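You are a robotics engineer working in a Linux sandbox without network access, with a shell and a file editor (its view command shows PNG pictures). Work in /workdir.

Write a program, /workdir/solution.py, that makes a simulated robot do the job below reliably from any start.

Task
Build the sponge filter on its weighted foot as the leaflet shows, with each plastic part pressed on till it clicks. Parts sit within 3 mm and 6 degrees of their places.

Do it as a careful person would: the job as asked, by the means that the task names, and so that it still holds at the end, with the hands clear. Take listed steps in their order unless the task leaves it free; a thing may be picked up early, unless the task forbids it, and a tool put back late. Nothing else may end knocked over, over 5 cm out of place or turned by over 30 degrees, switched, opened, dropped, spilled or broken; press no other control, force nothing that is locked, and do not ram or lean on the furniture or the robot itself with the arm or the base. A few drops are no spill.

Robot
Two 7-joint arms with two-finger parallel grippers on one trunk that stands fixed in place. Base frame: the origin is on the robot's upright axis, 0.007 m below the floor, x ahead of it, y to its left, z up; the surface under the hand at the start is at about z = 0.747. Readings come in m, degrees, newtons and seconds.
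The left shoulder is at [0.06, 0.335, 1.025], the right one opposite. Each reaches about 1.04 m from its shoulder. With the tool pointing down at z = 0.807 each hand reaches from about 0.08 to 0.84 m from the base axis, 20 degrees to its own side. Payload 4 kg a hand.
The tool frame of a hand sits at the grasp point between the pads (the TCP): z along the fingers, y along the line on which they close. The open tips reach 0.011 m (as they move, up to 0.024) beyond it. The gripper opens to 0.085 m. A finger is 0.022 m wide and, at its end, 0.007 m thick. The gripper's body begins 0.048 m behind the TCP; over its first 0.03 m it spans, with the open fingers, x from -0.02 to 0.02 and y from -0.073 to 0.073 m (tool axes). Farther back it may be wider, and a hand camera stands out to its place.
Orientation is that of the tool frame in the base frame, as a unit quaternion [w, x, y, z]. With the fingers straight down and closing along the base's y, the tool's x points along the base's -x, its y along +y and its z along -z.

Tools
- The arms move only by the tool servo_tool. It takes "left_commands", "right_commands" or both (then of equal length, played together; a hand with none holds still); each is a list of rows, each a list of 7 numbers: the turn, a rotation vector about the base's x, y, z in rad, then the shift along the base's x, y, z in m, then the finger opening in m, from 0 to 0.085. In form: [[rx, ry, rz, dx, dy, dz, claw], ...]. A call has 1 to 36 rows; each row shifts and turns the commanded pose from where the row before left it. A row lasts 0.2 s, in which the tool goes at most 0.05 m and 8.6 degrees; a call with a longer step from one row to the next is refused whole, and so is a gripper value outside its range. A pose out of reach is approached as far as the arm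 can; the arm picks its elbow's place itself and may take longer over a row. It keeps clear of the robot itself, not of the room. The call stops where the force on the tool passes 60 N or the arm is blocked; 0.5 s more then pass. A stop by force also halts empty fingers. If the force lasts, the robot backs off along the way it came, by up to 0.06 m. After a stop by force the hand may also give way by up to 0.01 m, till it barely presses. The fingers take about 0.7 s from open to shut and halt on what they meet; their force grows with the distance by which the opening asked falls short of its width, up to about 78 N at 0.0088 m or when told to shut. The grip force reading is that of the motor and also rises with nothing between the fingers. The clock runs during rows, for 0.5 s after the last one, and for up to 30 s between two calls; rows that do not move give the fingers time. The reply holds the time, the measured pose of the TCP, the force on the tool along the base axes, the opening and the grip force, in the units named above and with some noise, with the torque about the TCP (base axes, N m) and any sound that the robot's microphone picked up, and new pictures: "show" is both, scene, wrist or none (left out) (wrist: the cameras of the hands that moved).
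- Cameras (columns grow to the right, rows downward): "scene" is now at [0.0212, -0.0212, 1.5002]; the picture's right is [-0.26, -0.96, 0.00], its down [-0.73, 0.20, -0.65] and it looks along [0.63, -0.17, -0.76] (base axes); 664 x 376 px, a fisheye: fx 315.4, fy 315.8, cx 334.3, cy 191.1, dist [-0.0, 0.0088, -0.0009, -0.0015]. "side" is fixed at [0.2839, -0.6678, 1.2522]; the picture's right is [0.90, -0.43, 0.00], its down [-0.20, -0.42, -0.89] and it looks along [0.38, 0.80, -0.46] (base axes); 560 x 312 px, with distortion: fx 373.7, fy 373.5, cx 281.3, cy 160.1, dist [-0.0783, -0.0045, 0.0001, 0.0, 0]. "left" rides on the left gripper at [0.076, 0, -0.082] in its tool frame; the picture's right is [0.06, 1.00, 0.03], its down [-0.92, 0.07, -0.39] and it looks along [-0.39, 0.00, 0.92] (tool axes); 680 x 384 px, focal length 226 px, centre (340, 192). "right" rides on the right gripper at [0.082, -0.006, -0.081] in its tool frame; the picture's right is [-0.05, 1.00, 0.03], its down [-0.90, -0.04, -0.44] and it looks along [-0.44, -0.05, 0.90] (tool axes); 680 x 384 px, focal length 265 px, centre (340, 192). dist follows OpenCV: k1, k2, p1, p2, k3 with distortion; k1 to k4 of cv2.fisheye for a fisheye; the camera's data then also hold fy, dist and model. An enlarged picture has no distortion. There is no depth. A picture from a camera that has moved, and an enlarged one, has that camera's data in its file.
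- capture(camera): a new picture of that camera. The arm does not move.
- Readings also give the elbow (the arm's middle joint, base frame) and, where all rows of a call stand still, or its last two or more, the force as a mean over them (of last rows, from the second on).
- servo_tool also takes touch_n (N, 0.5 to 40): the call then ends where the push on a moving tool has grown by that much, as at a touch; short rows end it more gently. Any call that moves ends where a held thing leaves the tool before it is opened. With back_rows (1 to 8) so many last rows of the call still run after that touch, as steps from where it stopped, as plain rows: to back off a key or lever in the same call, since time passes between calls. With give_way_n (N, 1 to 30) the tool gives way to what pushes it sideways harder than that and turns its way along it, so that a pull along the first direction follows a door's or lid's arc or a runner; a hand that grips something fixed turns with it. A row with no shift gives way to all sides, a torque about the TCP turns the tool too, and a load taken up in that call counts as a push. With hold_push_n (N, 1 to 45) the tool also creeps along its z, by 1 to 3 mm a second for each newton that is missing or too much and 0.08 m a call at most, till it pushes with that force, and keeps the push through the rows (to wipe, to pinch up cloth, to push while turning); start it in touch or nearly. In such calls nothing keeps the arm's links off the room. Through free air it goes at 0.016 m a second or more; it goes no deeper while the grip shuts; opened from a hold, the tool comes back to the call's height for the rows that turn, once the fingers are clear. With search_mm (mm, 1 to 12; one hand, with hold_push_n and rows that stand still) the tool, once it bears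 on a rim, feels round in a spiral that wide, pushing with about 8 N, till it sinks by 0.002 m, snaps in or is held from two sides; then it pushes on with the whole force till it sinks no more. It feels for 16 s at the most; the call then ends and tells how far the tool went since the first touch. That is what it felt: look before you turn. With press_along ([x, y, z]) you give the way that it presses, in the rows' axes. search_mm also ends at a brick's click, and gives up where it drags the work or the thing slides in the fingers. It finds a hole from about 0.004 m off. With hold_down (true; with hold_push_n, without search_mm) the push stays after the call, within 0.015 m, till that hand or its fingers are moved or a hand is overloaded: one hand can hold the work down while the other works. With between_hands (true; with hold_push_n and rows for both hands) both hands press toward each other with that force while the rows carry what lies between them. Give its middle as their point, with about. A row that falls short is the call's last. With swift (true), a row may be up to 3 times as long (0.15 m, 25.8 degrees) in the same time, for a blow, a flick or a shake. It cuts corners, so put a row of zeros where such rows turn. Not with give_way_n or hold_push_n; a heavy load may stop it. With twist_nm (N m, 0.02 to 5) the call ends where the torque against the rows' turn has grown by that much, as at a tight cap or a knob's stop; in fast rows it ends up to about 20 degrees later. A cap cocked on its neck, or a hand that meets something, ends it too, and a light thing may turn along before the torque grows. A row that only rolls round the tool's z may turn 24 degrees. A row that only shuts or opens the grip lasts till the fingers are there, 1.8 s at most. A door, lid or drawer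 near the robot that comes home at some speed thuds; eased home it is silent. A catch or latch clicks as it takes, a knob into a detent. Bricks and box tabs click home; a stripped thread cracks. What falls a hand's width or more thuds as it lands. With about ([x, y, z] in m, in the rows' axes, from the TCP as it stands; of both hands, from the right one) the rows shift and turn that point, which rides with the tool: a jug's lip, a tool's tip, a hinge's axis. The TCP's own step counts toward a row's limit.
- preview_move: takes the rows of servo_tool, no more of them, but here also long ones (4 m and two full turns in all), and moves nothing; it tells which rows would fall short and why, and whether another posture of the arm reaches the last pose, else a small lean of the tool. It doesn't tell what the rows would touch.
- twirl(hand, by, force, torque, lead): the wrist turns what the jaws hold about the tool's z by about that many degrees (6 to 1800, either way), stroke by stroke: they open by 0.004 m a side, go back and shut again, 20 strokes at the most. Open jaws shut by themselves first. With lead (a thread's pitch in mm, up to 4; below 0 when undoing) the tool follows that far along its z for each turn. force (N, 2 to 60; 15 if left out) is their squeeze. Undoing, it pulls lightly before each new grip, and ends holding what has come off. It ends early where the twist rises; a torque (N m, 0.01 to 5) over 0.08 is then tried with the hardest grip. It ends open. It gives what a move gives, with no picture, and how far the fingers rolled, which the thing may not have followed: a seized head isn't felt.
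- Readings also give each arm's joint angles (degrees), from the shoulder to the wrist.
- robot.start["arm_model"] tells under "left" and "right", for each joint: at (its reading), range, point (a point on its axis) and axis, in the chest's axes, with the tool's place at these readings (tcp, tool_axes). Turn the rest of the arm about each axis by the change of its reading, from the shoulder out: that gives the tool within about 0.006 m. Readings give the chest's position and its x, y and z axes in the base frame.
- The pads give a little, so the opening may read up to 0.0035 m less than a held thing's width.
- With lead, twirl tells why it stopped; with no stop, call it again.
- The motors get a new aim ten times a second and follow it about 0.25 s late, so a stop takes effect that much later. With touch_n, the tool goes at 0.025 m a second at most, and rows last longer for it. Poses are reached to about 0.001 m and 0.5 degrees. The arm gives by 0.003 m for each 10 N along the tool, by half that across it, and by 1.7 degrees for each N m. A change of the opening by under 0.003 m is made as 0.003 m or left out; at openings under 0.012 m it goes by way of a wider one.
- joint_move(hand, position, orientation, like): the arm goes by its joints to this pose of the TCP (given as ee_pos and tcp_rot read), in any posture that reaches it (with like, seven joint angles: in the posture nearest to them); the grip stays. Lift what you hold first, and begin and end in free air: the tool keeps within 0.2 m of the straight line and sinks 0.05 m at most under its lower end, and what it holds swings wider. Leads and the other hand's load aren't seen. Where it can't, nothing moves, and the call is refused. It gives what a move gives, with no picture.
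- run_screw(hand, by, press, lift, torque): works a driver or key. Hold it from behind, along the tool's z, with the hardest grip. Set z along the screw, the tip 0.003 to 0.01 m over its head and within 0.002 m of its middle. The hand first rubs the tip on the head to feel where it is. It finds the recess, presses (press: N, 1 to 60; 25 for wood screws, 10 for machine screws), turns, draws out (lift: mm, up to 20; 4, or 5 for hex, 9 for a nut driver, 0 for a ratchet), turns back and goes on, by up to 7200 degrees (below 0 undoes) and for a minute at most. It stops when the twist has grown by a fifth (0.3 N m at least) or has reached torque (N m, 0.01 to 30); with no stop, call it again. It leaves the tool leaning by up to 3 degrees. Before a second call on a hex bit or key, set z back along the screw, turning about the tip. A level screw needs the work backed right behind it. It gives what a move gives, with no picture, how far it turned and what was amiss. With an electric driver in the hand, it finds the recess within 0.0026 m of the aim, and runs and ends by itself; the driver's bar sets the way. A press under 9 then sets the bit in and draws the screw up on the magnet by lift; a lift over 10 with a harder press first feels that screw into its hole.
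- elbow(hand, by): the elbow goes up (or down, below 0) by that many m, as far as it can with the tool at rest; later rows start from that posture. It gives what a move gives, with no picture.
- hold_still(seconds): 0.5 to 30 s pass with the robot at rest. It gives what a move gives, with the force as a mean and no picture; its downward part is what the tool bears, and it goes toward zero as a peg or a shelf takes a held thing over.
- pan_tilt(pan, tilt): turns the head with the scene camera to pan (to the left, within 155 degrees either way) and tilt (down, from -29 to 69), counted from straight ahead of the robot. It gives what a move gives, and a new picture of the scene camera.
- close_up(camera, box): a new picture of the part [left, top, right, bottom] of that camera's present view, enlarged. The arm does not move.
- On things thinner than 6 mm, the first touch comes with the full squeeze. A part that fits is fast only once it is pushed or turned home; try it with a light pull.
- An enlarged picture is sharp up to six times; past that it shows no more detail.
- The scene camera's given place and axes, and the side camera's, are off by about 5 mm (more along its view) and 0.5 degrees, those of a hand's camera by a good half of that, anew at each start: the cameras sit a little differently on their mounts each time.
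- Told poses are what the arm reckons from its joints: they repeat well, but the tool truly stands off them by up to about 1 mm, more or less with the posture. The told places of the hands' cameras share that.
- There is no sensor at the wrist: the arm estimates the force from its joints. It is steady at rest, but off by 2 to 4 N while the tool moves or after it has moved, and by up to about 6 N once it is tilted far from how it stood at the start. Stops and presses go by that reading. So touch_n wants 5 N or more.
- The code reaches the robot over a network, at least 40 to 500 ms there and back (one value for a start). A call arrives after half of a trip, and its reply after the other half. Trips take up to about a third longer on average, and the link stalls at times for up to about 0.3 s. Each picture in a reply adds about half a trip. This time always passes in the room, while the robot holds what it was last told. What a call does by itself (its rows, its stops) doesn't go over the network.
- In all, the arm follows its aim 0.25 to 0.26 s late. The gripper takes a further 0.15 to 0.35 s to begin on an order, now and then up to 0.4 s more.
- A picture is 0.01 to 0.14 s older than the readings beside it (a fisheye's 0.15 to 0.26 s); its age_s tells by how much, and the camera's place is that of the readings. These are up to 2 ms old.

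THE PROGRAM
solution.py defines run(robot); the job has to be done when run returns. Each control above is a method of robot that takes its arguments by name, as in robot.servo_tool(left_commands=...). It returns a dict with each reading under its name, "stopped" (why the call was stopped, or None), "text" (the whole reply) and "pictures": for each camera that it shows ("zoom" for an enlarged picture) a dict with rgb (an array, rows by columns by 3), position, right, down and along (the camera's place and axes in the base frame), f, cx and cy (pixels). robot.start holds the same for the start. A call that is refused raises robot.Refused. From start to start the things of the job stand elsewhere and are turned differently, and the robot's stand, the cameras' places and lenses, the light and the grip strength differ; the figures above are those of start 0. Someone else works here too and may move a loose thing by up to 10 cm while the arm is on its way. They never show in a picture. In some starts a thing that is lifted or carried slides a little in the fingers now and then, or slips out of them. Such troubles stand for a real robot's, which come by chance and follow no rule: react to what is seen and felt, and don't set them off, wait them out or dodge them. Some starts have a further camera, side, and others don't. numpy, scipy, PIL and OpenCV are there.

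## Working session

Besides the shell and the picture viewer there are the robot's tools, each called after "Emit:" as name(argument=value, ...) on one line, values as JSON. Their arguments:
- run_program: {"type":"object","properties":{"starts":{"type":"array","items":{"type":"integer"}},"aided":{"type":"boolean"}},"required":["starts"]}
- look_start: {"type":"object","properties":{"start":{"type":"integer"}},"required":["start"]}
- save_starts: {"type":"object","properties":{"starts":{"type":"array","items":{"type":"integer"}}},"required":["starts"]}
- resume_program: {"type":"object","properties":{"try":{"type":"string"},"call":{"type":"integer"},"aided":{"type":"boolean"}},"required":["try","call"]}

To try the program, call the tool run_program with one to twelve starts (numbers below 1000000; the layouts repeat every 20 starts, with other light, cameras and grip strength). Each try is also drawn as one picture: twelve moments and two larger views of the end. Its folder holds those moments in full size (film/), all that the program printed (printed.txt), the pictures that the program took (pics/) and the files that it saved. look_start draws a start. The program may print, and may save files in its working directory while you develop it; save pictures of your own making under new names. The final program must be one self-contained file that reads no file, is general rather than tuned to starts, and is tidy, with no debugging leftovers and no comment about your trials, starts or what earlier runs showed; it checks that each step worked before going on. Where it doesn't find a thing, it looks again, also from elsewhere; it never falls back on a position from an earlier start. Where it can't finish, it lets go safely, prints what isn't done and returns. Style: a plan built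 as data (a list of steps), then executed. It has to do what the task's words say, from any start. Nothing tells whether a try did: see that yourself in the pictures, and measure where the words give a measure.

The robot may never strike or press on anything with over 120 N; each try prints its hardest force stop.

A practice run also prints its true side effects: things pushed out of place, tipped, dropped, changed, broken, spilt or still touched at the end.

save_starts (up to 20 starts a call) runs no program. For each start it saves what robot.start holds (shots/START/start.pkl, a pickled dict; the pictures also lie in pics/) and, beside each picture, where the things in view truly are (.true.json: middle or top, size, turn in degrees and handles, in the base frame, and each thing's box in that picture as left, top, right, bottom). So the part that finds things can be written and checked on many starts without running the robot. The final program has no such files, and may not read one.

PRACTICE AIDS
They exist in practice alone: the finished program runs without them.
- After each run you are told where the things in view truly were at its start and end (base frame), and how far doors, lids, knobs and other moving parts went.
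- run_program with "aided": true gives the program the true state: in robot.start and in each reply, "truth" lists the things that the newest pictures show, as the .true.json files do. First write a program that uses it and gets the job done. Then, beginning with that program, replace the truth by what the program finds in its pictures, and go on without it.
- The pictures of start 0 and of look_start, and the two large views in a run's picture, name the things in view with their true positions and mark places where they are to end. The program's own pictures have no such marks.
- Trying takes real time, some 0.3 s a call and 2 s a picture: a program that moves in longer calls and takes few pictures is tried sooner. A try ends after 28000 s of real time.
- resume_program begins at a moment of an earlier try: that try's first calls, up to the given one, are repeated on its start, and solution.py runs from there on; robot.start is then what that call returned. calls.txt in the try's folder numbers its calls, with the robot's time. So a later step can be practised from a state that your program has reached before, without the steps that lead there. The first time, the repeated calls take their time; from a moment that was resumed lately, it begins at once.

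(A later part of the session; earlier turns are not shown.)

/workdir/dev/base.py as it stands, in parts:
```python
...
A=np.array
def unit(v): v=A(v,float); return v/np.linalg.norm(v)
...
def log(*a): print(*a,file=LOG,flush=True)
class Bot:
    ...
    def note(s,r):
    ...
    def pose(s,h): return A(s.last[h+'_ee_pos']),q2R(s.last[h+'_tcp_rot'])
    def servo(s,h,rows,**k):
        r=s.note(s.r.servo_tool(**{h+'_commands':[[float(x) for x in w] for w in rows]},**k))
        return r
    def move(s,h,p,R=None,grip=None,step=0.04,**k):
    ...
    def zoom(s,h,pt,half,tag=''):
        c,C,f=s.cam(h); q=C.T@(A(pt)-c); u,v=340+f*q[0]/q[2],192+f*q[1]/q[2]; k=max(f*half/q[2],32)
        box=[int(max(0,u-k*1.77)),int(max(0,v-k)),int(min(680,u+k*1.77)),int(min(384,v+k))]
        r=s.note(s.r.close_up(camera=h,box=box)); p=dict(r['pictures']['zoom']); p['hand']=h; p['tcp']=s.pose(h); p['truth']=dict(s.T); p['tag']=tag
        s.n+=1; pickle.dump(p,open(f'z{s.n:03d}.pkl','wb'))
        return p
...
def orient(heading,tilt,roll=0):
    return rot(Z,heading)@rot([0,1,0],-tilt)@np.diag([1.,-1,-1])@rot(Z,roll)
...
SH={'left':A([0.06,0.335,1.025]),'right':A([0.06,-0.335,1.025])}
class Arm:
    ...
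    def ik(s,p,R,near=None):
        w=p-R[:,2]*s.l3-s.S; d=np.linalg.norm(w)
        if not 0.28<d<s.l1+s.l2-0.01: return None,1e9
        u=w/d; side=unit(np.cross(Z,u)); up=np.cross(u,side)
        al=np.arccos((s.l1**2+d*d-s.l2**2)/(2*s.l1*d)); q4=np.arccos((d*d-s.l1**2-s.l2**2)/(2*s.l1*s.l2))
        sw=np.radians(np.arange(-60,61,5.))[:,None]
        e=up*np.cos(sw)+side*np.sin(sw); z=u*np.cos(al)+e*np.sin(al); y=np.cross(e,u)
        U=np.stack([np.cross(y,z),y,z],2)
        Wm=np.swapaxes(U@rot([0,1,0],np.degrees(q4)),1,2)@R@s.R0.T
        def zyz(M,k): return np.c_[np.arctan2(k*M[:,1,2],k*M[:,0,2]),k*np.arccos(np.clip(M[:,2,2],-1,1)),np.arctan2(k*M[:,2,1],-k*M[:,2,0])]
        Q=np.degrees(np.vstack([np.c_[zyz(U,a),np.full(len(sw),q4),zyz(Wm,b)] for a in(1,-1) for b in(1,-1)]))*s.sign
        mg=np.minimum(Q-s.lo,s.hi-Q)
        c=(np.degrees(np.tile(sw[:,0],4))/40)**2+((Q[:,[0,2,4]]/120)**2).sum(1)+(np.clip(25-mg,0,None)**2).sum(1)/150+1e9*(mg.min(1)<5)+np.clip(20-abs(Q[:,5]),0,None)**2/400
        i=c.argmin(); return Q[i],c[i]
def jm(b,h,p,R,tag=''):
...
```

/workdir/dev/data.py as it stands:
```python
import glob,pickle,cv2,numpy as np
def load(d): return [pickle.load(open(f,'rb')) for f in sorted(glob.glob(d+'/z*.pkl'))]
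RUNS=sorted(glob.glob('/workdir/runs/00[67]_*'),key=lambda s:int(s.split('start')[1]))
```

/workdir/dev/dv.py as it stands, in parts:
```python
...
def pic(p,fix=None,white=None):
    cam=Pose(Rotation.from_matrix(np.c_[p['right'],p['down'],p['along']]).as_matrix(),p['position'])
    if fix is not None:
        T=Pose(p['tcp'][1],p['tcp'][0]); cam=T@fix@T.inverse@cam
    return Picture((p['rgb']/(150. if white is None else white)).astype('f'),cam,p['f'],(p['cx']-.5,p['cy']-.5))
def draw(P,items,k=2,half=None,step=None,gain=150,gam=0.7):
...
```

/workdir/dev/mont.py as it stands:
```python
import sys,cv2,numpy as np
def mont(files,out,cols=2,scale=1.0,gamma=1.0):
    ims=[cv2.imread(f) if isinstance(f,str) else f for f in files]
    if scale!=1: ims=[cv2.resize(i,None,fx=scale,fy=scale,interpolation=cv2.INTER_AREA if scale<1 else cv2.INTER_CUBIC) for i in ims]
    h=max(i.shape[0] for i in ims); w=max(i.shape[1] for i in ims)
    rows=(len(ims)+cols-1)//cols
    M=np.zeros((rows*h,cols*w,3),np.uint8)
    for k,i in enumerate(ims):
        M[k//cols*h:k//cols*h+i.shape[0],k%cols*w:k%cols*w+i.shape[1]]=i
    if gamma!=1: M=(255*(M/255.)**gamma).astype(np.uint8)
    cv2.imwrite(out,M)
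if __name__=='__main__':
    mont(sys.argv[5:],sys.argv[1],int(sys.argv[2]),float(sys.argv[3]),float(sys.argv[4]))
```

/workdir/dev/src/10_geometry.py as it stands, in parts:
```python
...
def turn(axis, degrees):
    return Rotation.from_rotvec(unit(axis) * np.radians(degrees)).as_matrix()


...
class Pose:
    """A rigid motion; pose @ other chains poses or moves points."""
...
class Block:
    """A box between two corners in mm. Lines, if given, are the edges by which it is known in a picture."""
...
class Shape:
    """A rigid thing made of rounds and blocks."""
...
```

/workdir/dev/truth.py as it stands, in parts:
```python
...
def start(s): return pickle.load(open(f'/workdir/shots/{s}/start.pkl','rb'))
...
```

```bash
cd /workdir && ls runs/008_start3/pics | tr '\n' ' ' | sed 's/[0-9a-z_]*\.json//g' | cut -c1-1500; python3 -c "
import pickle;s=pickle.load(open('shots/0/start.pkl','rb'));print(s['arm_model']['left']['range'])"; python3 dev/mont.py v/a.png 3 0.65 0.7 $(ls runs/008_start3/pics/*zoom.png)
```

```text
 000_left.png  000_right.png  000_scene.png  000_side.png  005_scene.png  009_right.png  015_right.png  019_right.png  020_zoom.png  059_right.png  064_right.png  064_scene.png  067_left.png  073_left.png  077_left.png  078_zoom.png  096_left.png  101_left.png  101_scene.png  106_left.png  112_left.png  115_left.png  117_zoom.png  123_left.png  128_left.png  128_scene.png  132_left.png  138_left.png  142_left.png  143_zoom.png  152_left.png  156_left.png  156_scene.png  160_right.png  166_right.png  170_right.png  171_zoom.png  207_right.png  212_right.png  212_scene.png  216_right.png  222_right.png  225_right.png  226_zoom.png  261_right.png  265_right.png  265_scene.png 
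[[-175.0, 175.0], [-126.0, 126.0], [-175.0, 175.0], [2.0, 145.0], [-175.0, 175.0], [-117.0, 117.0], [-175.0, 175.0]]
```

View /workdir/v/a.png

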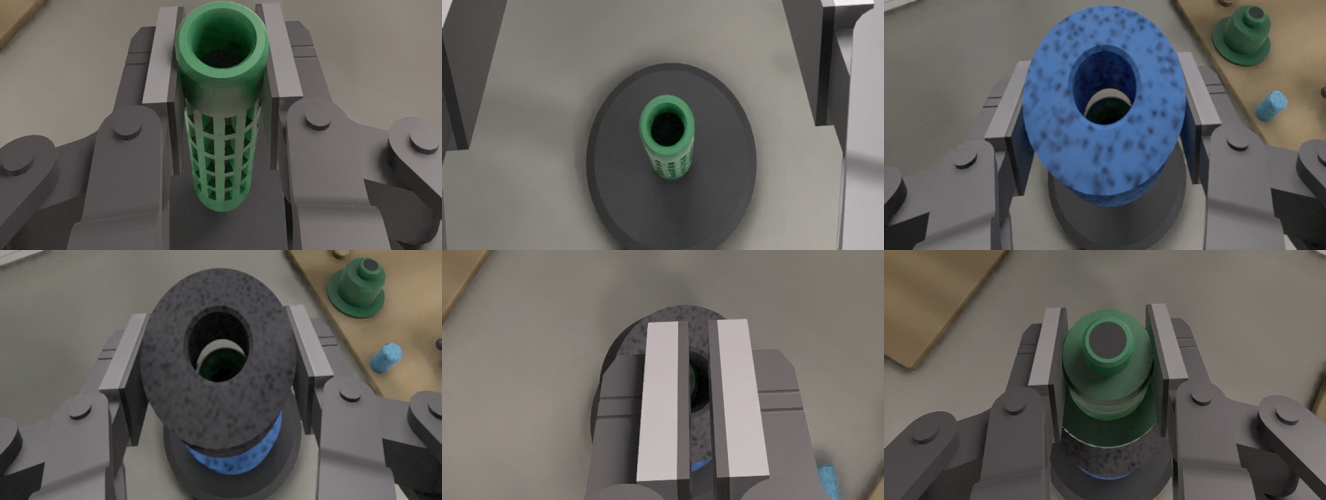

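```bash
cd /workdir && sed -i 's/0.28<d<s.l1/0.262<d<s.l1/' dev/base.py && cat > dev/e2.py <<'EOF'
def tr(b,n):
    t=b.T[n]; return n[:6],np.round((A(t['centre'])-b.T['weighted filter foot']['centre'])*1000+Z*(14-t['size'][2]*500)).tolist(),t['tilt']
def rd(b,h,tag):
    r=b.last; log(tag,(r['stopped'] or '')[:150],r['time'],r[h+'_ee_pos'],r[h+'_contact_force'],r[h+'_finger_gap'],r[h+'_gripper_force'],{k:v for k,v in r.items() if not k.startswith(('left','right','chest','head','stops')) and k not in('text','pictures','truth','time','stopped')} or '', [l for l in r['text'].split('\n') if not l.startswith(('left','right','chest','head','stop','time','heard','picture'))] or '')
def run(robot):
    b=Bot(robot)
    for h,s in(('left',1),('right',-1)): jm(b,h,[0.5,0.44*s,1.05],orient(0,50))
    b.note(robot.pan_tilt(pan=0,tilt=47))
    F='weighted filter foot'; V={.640:0,.699:1,.682:2}.get(b.T[F]['centre'][0],3); log('V',V)
    T0=dict(b.T)
    for n,h,tilt,gz,w,H,seat,top in(('slotted core','right',70,.085,.0216,.1,.016,.028),('ceramic ring','left',55,.024,.057,.02,.016,.116),('coarse sponge','left',55,.026,.057,.036,.036,.116),('fine sponge','left',55,.024,.057,.028,.072,.116),('air stone','right',50,.036,.012,.03,.086,.116),('sponge cap','right',60,.030,.03,.042,.1,.116)):
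        s=1 if h=='left' else -1
        if n not in b.T:
            jm(b,h,[0.55,-0.15,0.97],orient(10,50)); b.note(robot.capture(camera=h))
        c=A(b.T[n]['centre']); d=c-SH[h]; hd=np.degrees(np.arctan2(d[1],d[0])); R=orient(hd,tilt)
        g=c+Z*(gz-H/2)-unit([d[0],d[1],0])*0.006
        if not jm(b,h,g+Z*.1,R): return
        b.move(h,g+Z*.05,R,grip=min(.085,w+.03)); b.note(robot.capture(camera=h))
        c=A(b.T[n]['centre']); g=c+Z*(gz-H/2)-unit([d[0],d[1],0])*0.006
        log('==',n,'moved',[k for k in T0 if np.linalg.norm(A(T0[k]['centre'])-b.T[k]['centre'])>.004 and np.linalg.norm((A(b.T[k]['centre'])-b.T[F]['centre'])[:2])>.01])
        b.move(h,g+Z*.05,R); b.move(h,g,R,step=.01)
        b.grip[h]=0.0 if w>.02 else .012-.009
        if 'sponge' in n[4:]: b.grip[h]=(.055,.054,.053,.052)[V]
        if 'ceramic' in n: b.grip[h]=.054
        b.servo(h,[[0]*6+[b.grip[h]]]*2); rd(b,h,'grip')
        b.move(h,[g[0],g[1],0.88+gz],R,show='wrist'); rd(b,h,'up')
        P,R=b.pose(h); off=R.T@(A(b.T[n]['centre'])-P)
        if np.linalg.norm(off)>.06: log('LOST',b.T[n]); continue
        f=A(b.T[F]['centre'])-Z*.014; d=f-SH[h]; R=orient(np.degrees(np.arctan2(d[1],d[0])),tilt)
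        p=f+Z*(top+H/2+.004)-R@off
        b.move(h,[p[0],p[1],0.88+gz],R); rd(b,h,'carried'); b.move(h,p+Z*.006,R,step=.02,show='wrist'); log(tr(b,n))
        P,_=b.pose(h); off=R.T@(A(b.T[n]['centre'])-P); p=f+Z*(top+H/2+.004)-R@off
        if np.linalg.norm(off)>.06: log('LOST',b.T[n]); continue
        b.move(h,p,R,show='wrist'); log(tr(b,n)); rd(b,h,'above')
        b.zoom(h,f+Z*top,.05)
        b.move(h,p-Z*(.004+top-seat+.004),R,step=.005,touch_n=5); rd(b,h,'touch'); b.note(robot.capture(camera=h)); log(tr(b,n))
        if n in('slotted core','sponge cap'):
            k=[dict(search_mm=2),{},dict(search_mm=2),dict(give_way_n=3)][V]
            try: b.servo(h,[[0]*6+[b.grip[h]]]*(2 if 'search_mm' in k else 15),hold_push_n=(45,45,20,45)[V],press_along=[0,0,-1],**k); rd(b,h,'press')
            except robot.Refused as e: log('refused',e)
            b.note(robot.capture(camera=h)); log(tr(b,n),b.T[F]['centre'],b.T[F]['tilt'])
            b.servo(h,[[0]*6+[b.grip[h]]]*2); rd(b,h,'zero')
        b.grip[h]=min(.085,w+.02); b.servo(h,[[0]*6+[b.grip[h]]]*2); rd(b,h,'open')
        P,R=b.pose(h); b.move(h,P+Z*.12,step=.02,show='wrist'); log(tr(b,n))
        if n in('slotted core','fine sponge'): jm(b,h,[0.5,0.44*s,1.05],orient(0,50))
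EOF
cat dev/base.py dev/e2.py > solution.py
```

```text
(no output)
```

Emit:
run_program(starts=[3,0,2,7], aided=true)

```text
start 3: the program ran to its end; ended at 189 s after 101 calls; force stops 0; side effects: none; picture: runs/009_start3/film.png
truly, at the start (base frame, m): weighted filter foot middle [0.64, 0.048, 0.755], turned -63.0 degrees; ceramic ring middle [0.602, 0.332, 0.76], turned 56.0 degrees; coarse sponge middle [0.798, 0.229, 0.768], turned -42.0 degrees; fine sponge middle [0.668, 0.274, 0.764], turned 89.0 degrees; air stone middle [0.621, -0.06, 0.765], turned -26.0 degrees; slotted core middle [0.715, -0.168, 0.8], turned -81.0 degrees; sponge cap middle [0.674, -0.086, 0.771], turned -67.0 degrees; lift tube middle [0.585, -0.234, 0.751], turned 111.0 degrees; outlet spout middle [0.592, -0.111, 0.762], turned 139.0 degrees; air inlet middle [0.776, -0.088, 0.749], turned -115.0 degrees; tube board middle [0.638, -0.133, 0.75], turned -97.0 degrees; sponge board middle [0.696, 0.277, 0.746], turned -85.0 degrees
truly, at the end (base frame, m): weighted filter foot middle [0.641, 0.048, 0.755], turned -62.0 degrees; ceramic ring middle [0.642, 0.048, 0.767], turned 33.0 degrees; coarse sponge middle [0.642, 0.048, 0.795], turned -74.0 degrees; fine sponge middle [0.641, 0.048, 0.827], turned 75.0 degrees; air stone middle [0.642, 0.048, 0.854], turned -21.0 degrees; slotted core middle [0.641, 0.048, 0.807], turned -62.0 degrees; sponge cap middle [0.641, 0.048, 0.865], turned -62.0 degrees; lift tube middle [0.585, -0.234, 0.751], turned 111.0 degrees; outlet spout middle [0.592, -0.111, 0.762], turned 139.0 degrees; air inlet middle [0.776, -0.088, 0.749], turned -115.0 degrees; tube board middle [0.638, -0.133, 0.75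], turned -97.0 degrees; sponge board middle [0.696, 0.277, 0.746], turned -85.0 degrees; sponge filter leaflet middle [0.952, 0.082, 0.874], turned -92.0 degrees; orange towel middle [0.785, 0.546, 0.762], its own corners [[0.692, 0.56, 0.742], [0.73, 0.468, 0.742], [0.795, 0.426, 0.744], [0.88, 0.616, 0.742]], 23% lying open

start 0: the program ran to its end; ended at 48 s after 22 calls; force stops 0; side effects: none; picture: runs/009_start0/film.png
truly, at the start (base frame, m): weighted filter foot middle [0.699, 0.025, 0.761], turned 95.0 degrees; ceramic ring middle [0.561, 0.247, 0.766], turned -110.0 degrees; coarse sponge middle [0.662, 0.219, 0.774], turned -134.0 degrees; fine sponge middle [0.729, 0.312, 0.77], turned -41.0 degrees; air stone middle [0.606, -0.201, 0.771], turned 71.0 degrees; slotted core middle [0.719, -0.184, 0.806], turned -46.0 degrees; sponge cap middle [0.671, -0.136, 0.777], turned -17.0 degrees; lift tube middle [0.764, -0.148, 0.766], turned -17.0 degrees; outlet spout middle [0.627, -0.271, 0.761], turned -5.0 degrees; air inlet middle [0.645, -0.073, 0.755], turned -80.0 degrees; sponge board middle [0.662, 0.268, 0.752], turned -83.0 degrees; tube board middle [0.669, -0.159, 0.756], turned -80.0 degrees; teal t-shirt middle [0.767, -0.436, 0.782], its own corners (two of the hem, then the upper outer ends) [[0.795, -0.495, 0.749], [0.745, -0.446, 0.748], [0.774, -0.33, 0.749], [0.806, -0.41, 0.748]], the middle of its top edge [0.788, -0.419, 0.824], 17% lying open; sponge filter leaflet middle [0.916, 0.068, 0.88], turned -86.0 degrees
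truly, at the end (base frame, m): weighted filter foot middle [0.699, 0.025, 0.761], turned 95.0 degrees; ceramic ring middle [0.561, 0.247, 0.766], turned -110.0 degrees; coarse sponge middle [0.662, 0.219, 0.774], turned -134.0 degrees; fine sponge middle [0.729, 0.312, 0.77], turned -41.0 degrees; air stone middle [0.606, -0.201, 0.771], turned 71.0 degrees; slotted core middle [0.699, 0.025, 0.813], turned -29.0 degrees; sponge cap middle [0.671, -0.136, 0.777], turned -17.0 degrees; lift tube middle [0.767, -0.148, 0.766], turned 16.0 degrees; outlet spout middle [0.627, -0.271, 0.761], turned -5.0 degrees; air inlet middle [0.645, -0.073, 0.755], turned -80.0 degrees; teal t-shirt middle [0.767, -0.436, 0.782], its own corners (two of the hem, then the upper outer ends) [[0.795, -0.495, 0.749], [0.745, -0.446, 0.748], [0.774, -0.33, 0.749], [0.806, -0.41, 0.748]], the middle of its top edge [0.788, -0.419, 0.824], 17% lying open; sponge board middle [0.662, 0.268, 0.752], turned -83.0 degrees; orange towel middle [0.734, 0.545, 0.768], its own corners [[0.641, 0.55, 0.748], [0.686, 0.461, 0.748], [0.755, 0.425, 0.75], [0.823, 0.623, 0.748]], 23% lying open; tube board middle [0.669, -0.159, 0.756], turned -80.0 degrees

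start 2: the program ran to its end; ended at 103 s after 37 calls; force stops 0; side effects: none; picture: runs/009_start2/film.png
truly, at the start (base frame, m): weighted filter foot middle [0.682, 0.106, 0.748], turned -105.0 degrees; ceramic ring middle [0.718, 0.389, 0.753], turned -169.0 degrees; coarse sponge middle [0.587, 0.288, 0.761], turned -103.0 degrees; fine sponge middle [0.735, 0.295, 0.757], turned 86.0 degrees; air stone middle [0.574, -0.112, 0.758], turned -45.0 degrees; slotted core middle [0.729, -0.07, 0.793], turned 116.0 degrees; sponge cap middle [0.673, -0.118, 0.764], turned -39.0 degrees; lift tube middle [0.77, 0.011, 0.752], turned -89.0 degrees; outlet spout middle [0.601, 0.021, 0.755], turned -90.0 degrees; air inlet middle [0.6, -0.069, 0.751], turned -157.0 degrees; sponge board middle [0.638, 0.361, 0.738], turned -96.0 degrees; tube board middle [0.672, -0.047, 0.742], turned -93.0 degrees; teal t-shirt middle [0.767, -0.358, 0.769], its own corners (two of the hem, then the upper outer ends) [[0.794, -0.417, 0.735], [0.745, -0.368, 0.735], [0.773, -0.252, 0.735], [0.805, -0.332, 0.735]], the middle of its top edge [0.788, -0.341, 0.81], 17% lying open
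truly, at the end (base frame, m): weighted filter foot middle [0.682, 0.106, 0.748], turned -105.0 degrees; ceramic ring middle [0.682, 0.105, 0.76], turned 166.0 degrees; coarse sponge middle [0.587, 0.288, 0.761], turned -103.0 degrees; fine sponge middle [0.735, 0.295, 0.757], turned 86.0 degrees; air stone middle [0.574, -0.112, 0.758], turned -45.0 degrees; slotted core middle [0.682, 0.106, 0.801], turned 130.0 degrees; sponge cap middle [0.673, -0.118, 0.764], turned -39.0 degrees; lift tube middle [0.77, 0.011, 0.752], turned -89.0 degrees; outlet spout middle [0.601, 0.021, 0.755], turned -90.0 degrees; air inlet middle [0.6, -0.069, 0.751], turned -157.0 degrees; tube board middle [0.672, -0.047, 0.742], turned -93.0 degrees; sponge filter leaflet middle [0.932, 0.097, 0.866], turned -90.0 degrees; sponge board middle [0.638, 0.361, 0.738], turned -96.0 degrees; teal t-shirt middle [0.767, -0.358, 0.769], its own corners (two of the hem, then the upper outer ends) [[0.794, -0.417, 0.735], [0.745, -0.368, 0.735], [0.773, -0.252, 0.735], [0.805, -0.332, 0.735]], the middle of its top edge [0.788, -0.341, 0.81], 17% lying open

start 7: the program ran to its end; ended at 48 s after 22 calls; force stops 0; side effects: none; picture: runs/009_start7/film.png
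truly, at the start (base frame, m): weighted filter foot middle [0.701, 0.167, 0.757], turned -73.0 degrees; ceramic ring middle [0.532, 0.343, 0.762], turned -147.0 degrees; coarse sponge middle [0.642, 0.369, 0.77], turned 116.0 degrees; fine sponge middle [0.709, 0.424, 0.766], turned 85.0 degrees; air stone middle [0.663, 0.043, 0.758], turned 51.0 degrees; slotted core middle [0.754, -0.102, 0.802], turned 97.0 degrees; sponge cap middle [0.587, -0.002, 0.773], turned -98.0 degrees; lift tube middle [0.869, -0.06, 0.753], turned 140.0 degrees; outlet spout middle [0.692, -0.153, 0.761], turned -129.0 degrees; air inlet middle [0.675, -0.094, 0.76], turned -158.0 degrees; sponge board middle [0.623, 0.388, 0.748], turned -94.0 degrees; tube board middle [0.674, -0.069, 0.752], turned -95.0 degrees
truly, at the end (base frame, m): weighted filter foot middle [0.701, 0.167, 0.757], turned -73.0 degrees; ceramic ring middle [0.532, 0.343, 0.762], turned -147.0 degrees; coarse sponge middle [0.642, 0.369, 0.77], turned 116.0 degrees; fine sponge middle [0.709, 0.424, 0.766], turned 85.0 degrees; air stone middle [0.663, 0.043, 0.758], turned 51.0 degrees; slotted core middle [0.701, 0.167, 0.809], turned 116.0 degrees; sponge cap middle [0.587, -0.002, 0.773], turned -98.0 degrees; lift tube middle [0.869, -0.06, 0.753], turned 140.0 degrees; outlet spout middle [0.692, -0.153, 0.761], turned -129.0 degrees; air inlet middle [0.675, -0.094, 0.76], turned -158.0 degrees; sponge board middle [0.623, 0.388, 0.748], turned -94.0 degrees; orange towel middle [0.696, 0.651, 0.764], its own corners [[0.603, 0.65, 0.744], [0.654, 0.565, 0.744], [0.725, 0.533, 0.746], [0.78, 0.735, 0.744]], 23% lying open; teal t-shirt middle [0.794, -0.325, 0.778], its own corners (two of the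 hem, then the upper outer ends) [[0.825, -0.382, 0.744], [0.773, -0.337, 0.744], [0.794, -0.219, 0.744], [0.831, -0.297, 0.744]], the middle of its top edge [0.814, -0.307, 0.82], 17% lying open
```

```bash
cd /workdir && for s in 3 0 2 7; do echo "#### $s"; grep -v '^ \(left\|right\)\|^up\|^carried\|^above' runs/009_start$s/log.txt | sed 's/, /,/g; s/\.0,/,/g' | cut -c1-420; done; grep -h "left the tool" runs/009_start*/log.txt | cut -c1-150
```

```text
#### 3
V 0
== slotted core moved []
grip  23.3 [0.7087,-0.1693,0.8353] [-1.8,-1.5,-1.6] 0.0219 46.9  
('slotte',[0,-1,38.0],1)
('slotte',[0,0,32.0],1)
touch stopped in row 4 (right hand): the force on the tool changed by as much as was asked; the commanded pose now lies on the row's line,as far along as t 31.4 [0.6352,0.0452,0.8422] [0.3,-2,-1.4] 0.0216 46.6 {'heard': 'snap','stopped in row 4 (right hand)': "the force on the tool changed by as much as was asked; the commanded pose now lies on the row's line,as far along as the tool got"} 
('slotte',[1,0,17.0],1)
press  48.8 [0.635,0.0459,0.8426] [-6.9,-4.9,8.2] 0.0216 46.6 {'the right tool went since the first touch': [0.0003,0.0005,0.0006]} ['the right tool went since the first touch: [0.0003,0.0005,0.0006]']
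('slotte',[1,0,16.0],1) [0.64,0.048,0.756] 1
zero  50.0 [0.6351,0.0459,0.8426] [-6.4,-4.8,7.8] 0.0216 46.7  
open  52.0 [0.635,0.0458,0.8427] [0.2,-1.8,-1.7] 0.0411 0.1  
('slotte',[0,0,16.0],0)
== ceramic ring moved []
grip  70.6 [0.5961,0.332,0.7737] [-1.2,0.4,2.4] 0.0567 17.0  
('cerami',[0,0,126.0],0)
('cerami',[0,0,119.0],0)
touch stopped in row 22 (left hand): the force on the tool changed by as much as was asked; the commanded pose now lies on the row's line,as far along as t 81.7 [0.6346,0.0508,0.7806] [-1.5,0.2,1.9] 0.0567 17.6 {'stopped in row 22 (left hand)': "the force on the tool changed by as much as was asked; the commanded pose now lies on the row's line,as far along as the tool got"} 
('cerami',[0,0,16.0],0)
open  83.3 [0.6346,0.0508,0.7807] [-1,0.2,1.4] 0.0768 0.1  
('cerami',[0,0,16.0],0)
== coarse sponge moved []
grip  92.8 [0.7918,0.2296,0.7762] [-1.3,-0.1,2.0] 0.0552 0.8  
('coarse',[-1,0,125.0],0)
('coarse',[0,0,121.0],1)
touch stopped in row 4 (left hand): the held thing left the tool; the commanded pose is now the measured one 100.0 [0.6347,0.0507,0.8712] [-1.9,0,1.8] 0.0552 0.3 {'stopped in row 4 (left hand)': 'the held thing left the tool; the commanded pose is now the measured one'} 
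('coarse',[0,0,103.0],2)
open  102.4 [0.6336,0.0506,0.871] [-1.3,0,1.1] 0.0771 0.1  
('coarse',[0,-1,36.0],0)
== fine sponge moved []
grip  112.2 [0.6622,0.2746,0.7739] [-0.6,0.1,2.1] 0.0552 0.7  
('fine s',[0,0,126.0],1)
('fine s',[0,0,119.0],0)
touch  120.5 [0.6345,0.0501,0.8326] [-1.4,-0.3,2.1] 0.0552 0.8  
('fine s',[-1,0,72.0],0)
open  122.3 [0.6344,0.0511,0.8324] [-2.2,-0.2,1.7] 0.0771 0.1  
('fine s',[-1,0,72.0],0)
== air stone moved []
grip  140.7 [0.6151,-0.062,0.7856] [0,-0.7,0.0] 0.0117 36.2  
('air st',[0,-1,125.0],0)
('air st',[0,-1,120.0],0)
touch stopped in row 6 (right hand): the force on the tool changed by as much as was asked; the commanded pose now lies on the row's line,as far along as t 147.2 [0.635,0.0456,0.8808] [-0.3,-2.8,0.3] 0.0117 35.6 {'stopped in row 6 (right hand)': "the force on the tool changed by as much as was asked; the commanded pose now lies on the row's line,as far along as the tool got"} 
('air st',[0,0,105.0],0)
open  148.8 [0.6346,0.0456,0.8804] [-0.1,-2.5,-0.7] 0.0324 0.0  
('air st',[1,0,98.0],0)
== sponge cap moved []
grip  159.8 [0.6687,-0.0882,0.7793] [-0.3,-2.1,-0.9] 0.0201 44.7  
('sponge',[-2,-1,127.0],0)
('sponge',[0,0,119.0],0)
touch stopped in row 5 (right hand): the force on the tool changed by as much as was asked; the commanded pose now lies on the row's line,as far along as t 167.0 [0.6338,0.0453,0.8724] [-1.1,-1.9,0.6] 0.0297 46.6 {'stopped in row 5 (right hand)': "the force on the tool changed by as much as was asked; the commanded pose now lies on the row's line,as far along as the tool got"} 
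('sponge',[0,0,103.0],0)
press  184.4 [0.6327,0.0447,0.8728] [4.4,-0.5,6.1] 0.0297 47.2 {'the right tool went since the first touch': [-0.0012,-0.0005,0.0004]} ['the right tool went since the first touch: [-0.0012,-0.0005,0.0004]']
('sponge',[-2,0,102.0],1) [0.641,0.048,0.756] 1
zero  185.6 [0.6327,0.0447,0.8728] [4.3,-0.4,6.3] 0.0297 47.2  
open  187.5 [0.6332,0.0448,0.8728] [0.4,-1.3,-1.4] 0.0504 0.1  
('sponge',[0,0,103.0],0)
#### 0
V 1
== slotted core moved []
grip  25.5 [0.7131,-0.186,0.8408] [-0.8,-1.5,0.9] 0.0217 78.0  
('slotte',[1,0,39.0],1)
('slotte',[-1,0,32.0],0)
touch stopped in row 4 (right hand): the force on the tool changed by as much as was asked; the commanded pose now lies on the row's line,as far along as t 33.5 [0.6937,0.0217,0.8531] [-0.1,-0.4,-0.4] 0.0217 78.2 {'stopped in row 4 (right hand)': "the force on the tool changed by as much as was asked; the commanded pose now lies on the row's line,as far along as the tool got"} 
('slotte',[0,0,22.0],0)
press  37.5 [0.6945,0.0221,0.8473] [-18,-11.8,44.2] 0.0217 77.4 {'heard': 'snap'} 
('slotte',[0,0,16.0],0) [0.699,0.025,0.761] 0
zero  38.9 [0.6946,0.0222,0.8473] [-17.8,-11.8,43.9] 0.0217 77.4  
open  40.8 [0.6933,0.0222,0.8093] [0.1,-0.1,0.6] 0.0418 0.1  
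('slotte',[0,0,16.0],0)
no ik [0.55509047 0.248038   0.88      ]
#### 2
V 2
== slotted core moved []
grip  28.3 [0.7238,-0.072,0.8282] [0,2.1,-1.6] 0.0217 81.2  
('slotte',[0,1,38.0],0)
('slotte',[-1,-1,32.0],0)
touch stopped in row 5 (right hand): the force on the tool changed by as much as was asked; the commanded pose now lies on the row's line,as far along as t 38.8 [0.6779,0.1023,0.8365] [-1.2,2.6,-0.1] 0.0217 80.6 {'stopped in row 5 (right hand)': "the force on the tool changed by as much as was asked; the commanded pose now lies on the row's line,as far along as the tool got"} 
('slotte',[0,0,17.0],0)
press  57.0 [0.6775,0.1021,0.8363] [-1.2,1.4,8.5] 0.0217 80.3 {'the right tool went since the first touch': [-0.0003,-0.0001,-0.0001]} ['the right tool went since the first touch: [-0.0003,-0.0001,-0.0001]']
('slotte',[0,0,17.0],0) [0.682,0.106,0.748] 0
zero  59.0 [0.6774,0.1023,0.8363] [0.1,1.9,7.4] 0.0217 81.1  
open  61.2 [0.6771,0.1025,0.8363] [0.3,2,-0.5] 0.042 0.0  
('slotte',[0,0,17.0],0)
== ceramic ring moved []
grip  82.0 [0.7118,0.3882,0.7674] [0.8,1.7,-0.9] 0.0563 12.5  
('cerami',[0,-1,127.0],0)
('cerami',[0,-1,119.0],0)
touch stopped in row 22 (left hand): the force on the tool changed by as much as was asked; the commanded pose now lies on the row's line,as far along as t 98.0 [0.6764,0.1069,0.7745] [1.2,2.7,-0.2] 0.0563 12.5 {'stopped in row 22 (left hand)': "the force on the tool changed by as much as was asked; the commanded pose now lies on the row's line,as far along as the tool got"} 
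('cerami',[0,-1,16.0],0)
open  100.4 [0.6763,0.1069,0.7745] [1.3,2.5,-0.3] 0.0766 0.0  
('cerami',[0,-1,16.0],0)
no ik [0.58102372 0.28853299 0.869     ]
#### 7
V 3
== slotted core moved []
grip  25.3 [0.748,-0.103,0.8367] [-0.2,-0.4,1.1] 0.0215 63.8  
('slotte',[0,1,38.0],1)
('slotte',[-1,-1,32.0],1)
touch stopped in row 4 (right hand): the force on the tool changed by as much as was asked; the commanded pose now lies on the row's line,as far along as t 33.4 [0.6954,0.163,0.8448] [-0.4,0.5,1.2] 0.0215 63.4 {'stopped in row 4 (right hand)': "the force on the tool changed by as much as was asked; the commanded pose now lies on the row's line,as far along as the tool got"} 
('slotte',[0,0,17.0],0)
press stopped in row 15 (right hand): the arm was blocked; the commanded pose is now the measured one 37.8 [0.6956,0.1629,0.8434] [-3.5,0.3,2.4] 0.0211 63.3 {'heard': 'snap','stopped in row 15 (right hand)': 'the arm was blocked; the commanded pose is now the measured one'} 
('slotte',[0,0,16.0],0) [0.701,0.167,0.757] 0
zero  39.1 [0.6956,0.1629,0.8434] [-3.6,0.7,3.3] 0.0211 63.5  
open  40.6 [0.6965,0.163,0.8425] [0.3,1,-0.2] 0.0421 0.1  
('slotte',[0,0,16.0],0)
no ik [0.52600086 0.34289832 0.876     ]
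touch stopped in row 4 (left hand): the held thing left the tool; the commanded pose is now the measured one 100.0 [0.6347, 0.0507, 0.8712] [-1.9, 0.0
```

```bash
cd /workdir && head -c 600 runs/009_start0/calls.txt | tail -c 400; echo; sed -n 14,22p runs/009_start0/calls.txt | cut -c1-200; python3 -c "
import json,glob,numpy as np
for f in ['runs/008_start3/pics/019_right.json','runs/008_start3/pics/059_right.json']+sorted(glob.glob('runs/009_start0/pics/01*_right.json')):
    j=json.load(open(f)); a=j.get('along'); print(f[-22:],j.get('position'),np.degrees(np.arcsin(a[2])).round(2) if a else j)"
```

```text
3 13.2 s pan_tilt
4 19.0 s joint_move
5 20.6 s servo_tool
6 20.7 s capture
7 21.7 s servo_tool
8 23.6 s servo_tool
9 25.5 s servo_tool
10 27.0 s servo_tool
11 29.0 s servo_tool
12 30.6 s servo_tool
13 31.6 s servo_tool
14 31.9 s close_up
15 33.5 s servo_tool
16 33.7 s capture
17 37.5 s servo_tool
18 37.7 s capture
19 38.9 s servo_tool
20 40.8 s servo_tool
21 42.6 s servo_tool
22 48.2 s joint_move

14 31.9 s close_up
15 33.5 s servo_tool
16 33.7 s capture
17 37.5 s servo_tool
18 37.7 s capture
19 38.9 s servo_tool
20 40.8 s servo_tool
21 42.6 s servo_tool
22 48.2 s joint_move
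t3/pics/019_right.json [0.5923, 0.0165, 0.9651] -42.95
t3/pics/059_right.json [0.5902, 0.0155, 0.9366] -38.95
t0/pics/014_right.json [0.6651, -0.1893, 1.0697] -46.1
t0/pics/016_right.json [0.6501, 0.0037, 0.9749] -45.83
t0/pics/018_right.json [0.649, 0.0045, 0.9678] -46.14
```

```bash
cd /workdir && cat > dev/e3.py <<'EOF'
def run(robot):
    b=Bot(robot)
    lvl=b.T['weighted filter foot']['centre'][2]-.014
    jm(b,'right',[0.66,-0.08,1.0],orient(0,60)); jm(b,'left',[0.56,0.2,1.0],orient(-90,90))
    for g in(.085,.02):
        b.grip['right']=g; b.servo('right',[[0]*6+[g]]); p=b.zoom('left',[0.56,-0.08,1.07],.11); log(b.pose('right'))
    jm(b,'right',[0.66,-0.08,1.0],orient(0,60,90))
    for g in(.085,.02):
        b.grip['right']=g; b.servo('right',[[0]*6+[g]]); p=b.zoom('left',[0.58,-0.08,1.05],.11); log(b.pose('right'))
    jm(b,'left',[0.5,0.44,1.05],orient(0,50))
    h='right'; b.grip[h]=0; out=[]
    for tilt in(70,45,20):
        R=orient(50,tilt); jm(b,h,[0.46,0.0,lvl+.06],R); b.move(h,[0.46,0,lvl],R,touch_n=5,step=.004)
        P0,R0=b.pose(h); rows=[]
        for k in range(6):
            dF=-Z*6; r=R[:,2]*.156; w=.03*np.cross(r,dF); d=.00015*dF+.00015*R[:,2]*(R[:,2]@dF)+np.cross(w,r)
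            rows.append([*w,*d,0]); b.servo(h,[rows[-1]]); P,R1=b.pose(h)
            log(tilt,k,np.round((P-P0)*1000,1),np.round(np.degrees(Rot.from_matrix(R1@R0.T).as_rotvec())@R,2),b.last[h+'_contact_force'],np.round(A(b.last[h+'_wrist_torque'])@R,2),b.last['stopped'])
        b.servo(h,(-A(rows)).tolist()); P,R1=b.pose(h); log('back',np.round((P-P0)*1000,1),b.last[h+'_contact_force'])
        b.move(h,P+Z*.06)
EOF
cat dev/base.py dev/e3.py > solution.py
```

```text
(no output)
```

Emit:
run_program(starts=[0,2], aided=true)

```text
start 0: the program ran to its end; ended at 73 s after 41 calls; force stops 0; side effects: none; picture: runs/010_start0/film.png
truly, at the start (base frame, m): weighted filter foot middle [0.699, 0.025, 0.761], turned 95.0 degrees; ceramic ring middle [0.561, 0.247, 0.766], turned -110.0 degrees; coarse sponge middle [0.662, 0.219, 0.774], turned -134.0 degrees; fine sponge middle [0.729, 0.312, 0.77], turned -41.0 degrees; air stone middle [0.606, -0.201, 0.771], turned 71.0 degrees; slotted core middle [0.719, -0.184, 0.806], turned -46.0 degrees; sponge cap middle [0.671, -0.136, 0.777], turned -17.0 degrees; lift tube middle [0.764, -0.148, 0.766], turned -17.0 degrees; outlet spout middle [0.627, -0.271, 0.761], turned -5.0 degrees; air inlet middle [0.645, -0.073, 0.755], turned -80.0 degrees; sponge board middle [0.662, 0.268, 0.752], turned -83.0 degrees; tube board middle [0.669, -0.159, 0.756], turned -80.0 degrees; teal t-shirt middle [0.767, -0.436, 0.782], its own corners (two of the hem, then the upper outer ends) [[0.795, -0.495, 0.749], [0.745, -0.446, 0.748], [0.774, -0.33, 0.749], [0.806, -0.41, 0.748]], the middle of its top edge [0.788, -0.419, 0.824], 17% lying open; sponge filter leaflet middle [0.916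, 0.068, 0.88], turned -86.0 degrees
truly, at the end (base frame, m): weighted filter foot middle [0.699, 0.025, 0.761], turned 95.0 degrees; ceramic ring middle [0.561, 0.247, 0.766], turned -110.0 degrees; coarse sponge middle [0.662, 0.219, 0.774], turned -134.0 degrees; fine sponge middle [0.729, 0.312, 0.77], turned -41.0 degrees; air stone middle [0.606, -0.201, 0.771], turned 71.0 degrees; slotted core middle [0.719, -0.184, 0.806], turned -46.0 degrees; sponge cap middle [0.671, -0.136, 0.777], turned -17.0 degrees; lift tube middle [0.764, -0.148, 0.766], turned -17.0 degrees; outlet spout middle [0.627, -0.271, 0.761], turned -5.0 degrees; air inlet middle [0.645, -0.073, 0.755], turned -80.0 degrees; tube board middle [0.669, -0.159, 0.756], turned -80.0 degrees; sponge board middle [0.662, 0.268, 0.752], turned -83.0 degrees; orange towel middle [0.734, 0.545, 0.768], its own corners [[0.641, 0.55, 0.748], [0.686, 0.461, 0.748], [0.755, 0.425, 0.75], [0.823, 0.623, 0.748]], 23% lying open

start 2: the program ran to its end; ended at 87 s after 42 calls; force stops 0; side effects: none; picture: runs/010_start2/film.png
truly, at the start (base frame, m): weighted filter foot middle [0.682, 0.106, 0.748], turned -105.0 degrees; ceramic ring middle [0.718, 0.389, 0.753], turned -169.0 degrees; coarse sponge middle [0.587, 0.288, 0.761], turned -103.0 degrees; fine sponge middle [0.735, 0.295, 0.757], turned 86.0 degrees; air stone middle [0.574, -0.112, 0.758], turned -45.0 degrees; slotted core middle [0.729, -0.07, 0.793], turned 116.0 degrees; sponge cap middle [0.673, -0.118, 0.764], turned -39.0 degrees; lift tube middle [0.77, 0.011, 0.752], turned -89.0 degrees; outlet spout middle [0.601, 0.021, 0.755], turned -90.0 degrees; air inlet middle [0.6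, -0.069, 0.751], turned -157.0 degrees; sponge board middle [0.638, 0.361, 0.738], turned -96.0 degrees; tube board middle [0.672, -0.047, 0.742], turned -93.0 degrees; teal t-shirt middle [0.767, -0.358, 0.769], its own corners (two of the hem, then the upper outer ends) [[0.794, -0.417, 0.735], [0.745, -0.368, 0.735], [0.773, -0.252, 0.735], [0.805, -0.332, 0.735]], the middle of its top edge [0.788, -0.341, 0.81], 17% lying open
truly, at the end (base frame, m): weighted filter foot middle [0.682, 0.106, 0.748], turned -105.0 degrees; ceramic ring middle [0.718, 0.389, 0.753], turned -169.0 degrees; coarse sponge middle [0.587, 0.288, 0.761], turned -103.0 degrees; fine sponge middle [0.735, 0.295, 0.757], turned 86.0 degrees; air stone middle [0.574, -0.112, 0.758], turned -45.0 degrees; slotted core middle [0.729, -0.07, 0.793], turned 116.0 degrees; sponge cap middle [0.673, -0.118, 0.764], turned -39.0 degrees; lift tube middle [0.77, 0.011, 0.752], turned -89.0 degrees; outlet spout middle [0.601, 0.021, 0.755], turned -90.0 degrees; air inlet middle [0.6, -0.069, 0.751], turned -157.0 degrees; tube board middle [0.672, -0.047, 0.742], turned -93.0 degrees; sponge board middle [0.638, 0.361, 0.738], turned -96.0 degrees; orange towel middle [0.73, 0.623, 0.755], its own corners [[0.637, 0.627, 0.735], [0.682, 0.539, 0.735], [0.751, 0.503, 0.737], [0.818, 0.701, 0.735]], 23% lying open
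```

```bash
cd /workdir && for s in 0 2; do grep '^[0-9]* [0135]\|^back' runs/010_start$s/log.txt | sed 's/None//; s/  */ /g'; done
cat > /tmp/t.py <<'EOF'
exec(open('/workdir/dev/dv.py').read())
def tip_of(gap): return 11+np.sqrt(57.15**2-(gap/2-5.1)**2)-43.04
def handshape(gap):
    g,t=gap/2,tip_of(gap)
    P=[]
    for s in(-1,1):
        for x,u0,u1,w0,w1 in((11,0,7,37.5,0),(8,7,10,20,4),(8,7,14,39,18),(19.5,1,15,52,39),(13.5,3,31,57,39)):
            P.append(Block((-x,s*(g+u0),t-w0),(x,s*(g+u1),t-w1)))
    P+=[Block((-20,-max(g+31,62),-95),(20,max(g+31,62),t-55)),Block((-38,-43,-160),(38,43,-70)),Block((-46,-46,-310),(46,46,-150)),Block((60,-50,-115),(100,50,-70))]
    return Shape(*P)
D=load('/workdir/runs/010_start0'); out=[]
def orient(heading,tilt,roll=0): return turn(Z,heading)@turn(Y,-tilt)@np.diag([1.,-1,-1])@turn(Z,roll)
for p,(g,r) in zip(D,((85,0),(20,0),(85,90),(20,90))):
    out.append(draw(pic(p),[(handshape(g),Pose(orient(0,60,r),[0.66,-0.08,1.0]))],1,step=.003))
mont(out,'v/a.png',2)
EOF
python3 /tmp/t.py
```

```text
70 0 [-0.7 -0.9 -4.3] [ 0.35 -1.39 -0.28] [-1.2, -1.7, 0.2] [0.12 0.1 0.21] 
70 1 [-1.3 -2.2 -9.5] [ 0.59 -2.95 -0.58] [0.4, 0.8, 0.1] [-0.13 0.14 0.53] 
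70 3 [ -2.5 -3.4 -18.8] [ 0.62 -6.04 -0.47] [3.1, -1.2, -0.4] [0.32 0.06 0.35] 
70 5 [ -4.5 -4.7 -29.3] [ 0.67 -8.79 -0.67] [1.7, -0.5, 1.3] [ 0.06 -0.2 0.43] 
back [ 0.2 0.3 -0.1] [-1.2, -1.8, 0.6]
45 0 [0.3 0.3 0.1] [ 0.03 -0.59 -0.11] [-1.4, 1.2, 5.3] [-0.2 0.31 0.14] 
45 1 [0.5 0.9 0.1] [-0.25 -1.18 -0.4 ] [0.7, 0.7, 10.4] [-0.01 0.24 0.07] 
45 3 [0.9 0.9 0.2] [-0.01 -2.78 -0.15] [1.6, 1.8, 21.2] [0.32 0.48 0.17] 
45 5 [1. 1.3 0.3] [-0.08 -3.69 -0.58] [0.1, 5.8, 31.6] [-0.4 0.61 0.2 ] 
back [ 0.2 0.1 -0.1] [-0.6, 0.1, 1.5]
20 0 [ 0.2 0.3 -0.1] [-0.17 -0.47 0.02] [-0.2, -0.6, 4.7] [ 0.29 -0.13 0.14] 
20 1 [ 0.4 0.3 -0.1] [ 0.03 -0.62 0.05] [0.8, 1.7, 7.1] [ 0.11 -0.26 0.06] 
20 3 [ 0.6 0.5 -0.1] [-0.15 -1.35 0.07] [-0.4, 3.0, 15.2] [ 0.01 -0.23 0.16] 
20 5 [ 0.8 0.7 -0.2] [-0.05 -1.81 -0.02] [0.6, 4.0, 19.9] [ 0.26 0.01 -0.01] 
back [0.2 0.1 0. ] [0.7, 0.5, 1.5]
70 0 [ 0.2 0.2 -2.3] [ 0.1 -1.17 0.17] [0.0, 3.9, 3.3] [ 0.29 -0.27 0.06] 
70 1 [ 0.4 0.4 -2.1] [ 0.35 -1.98 0.15] [-1.8, 4.5, 12.9] [ 0.05 -0.03 -0.03] 
70 3 [ 0.9 0.9 -1.4] [ 0.54 -3.48 0.26] [-2.0, 1.1, 28.8] [0.33 0.25 0.06] 
70 5 [ 1.2 1.3 -1.1] [ 0.49 -4.69 -0.17] [-3.5, 1.8, 45.8] [ 0.2 0.56 -0.06] 
back [0. 0. 0.2] [-1.1, 3.5, 0.6]
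45 0 [0.3 0.4 0.1] [ 0.07 -0.69 -0.09] [-0.2, 3.5, 6.3] [-0.01 -0.26 -0.17] 
45 1 [0.4 0.7 0.3] [-0.04 -1.46 -0.26] [0.8, 4.8, 10.7] [ 0.07 -0.24 -0.17] 
45 3 [0.7 1.1 0.4] [ 0.01 -2.5 -0.19] [1.3, 6.6, 23.0] [ 0. -0.06 -0.22] 
45 5 [0.8 1.8 0.4] [-0.04 -3.71 -0.67] [1.4, 8.1, 34.3] [-0.08 -0.18 -0.1 ] 
back [-0.3 -0.2 0.2] [0.6, 1.8, -0.1]
20 0 [ 0. 0.2 -0.1] [-0.32 -0.41 -0.01] [0.1, 1.4, 2.4] [ 0.22 -0.38 -0.28] 
20 1 [ 0.1 0.1 -0.1] [-0.12 -0.32 0.03] [-0.2, 0.7, 6.3] [ 0.25 -0.27 -0.28] 
20 3 [ 0.3 0.4 -0.2] [-0.25 -1.14 0.05] [-0.8, 4.0, 13.3] [ 0.02 -0.33 -0.28] 
20 5 [ 0.4 0.9 -0.4] [-0.36 -1.97 -0.03] [-0.4, 5.0, 21.1] [-0.12 -0.54 -0.29] 
back [-0.2 -0.1 0. ] [-0.6, 1.5, 2.0]
```

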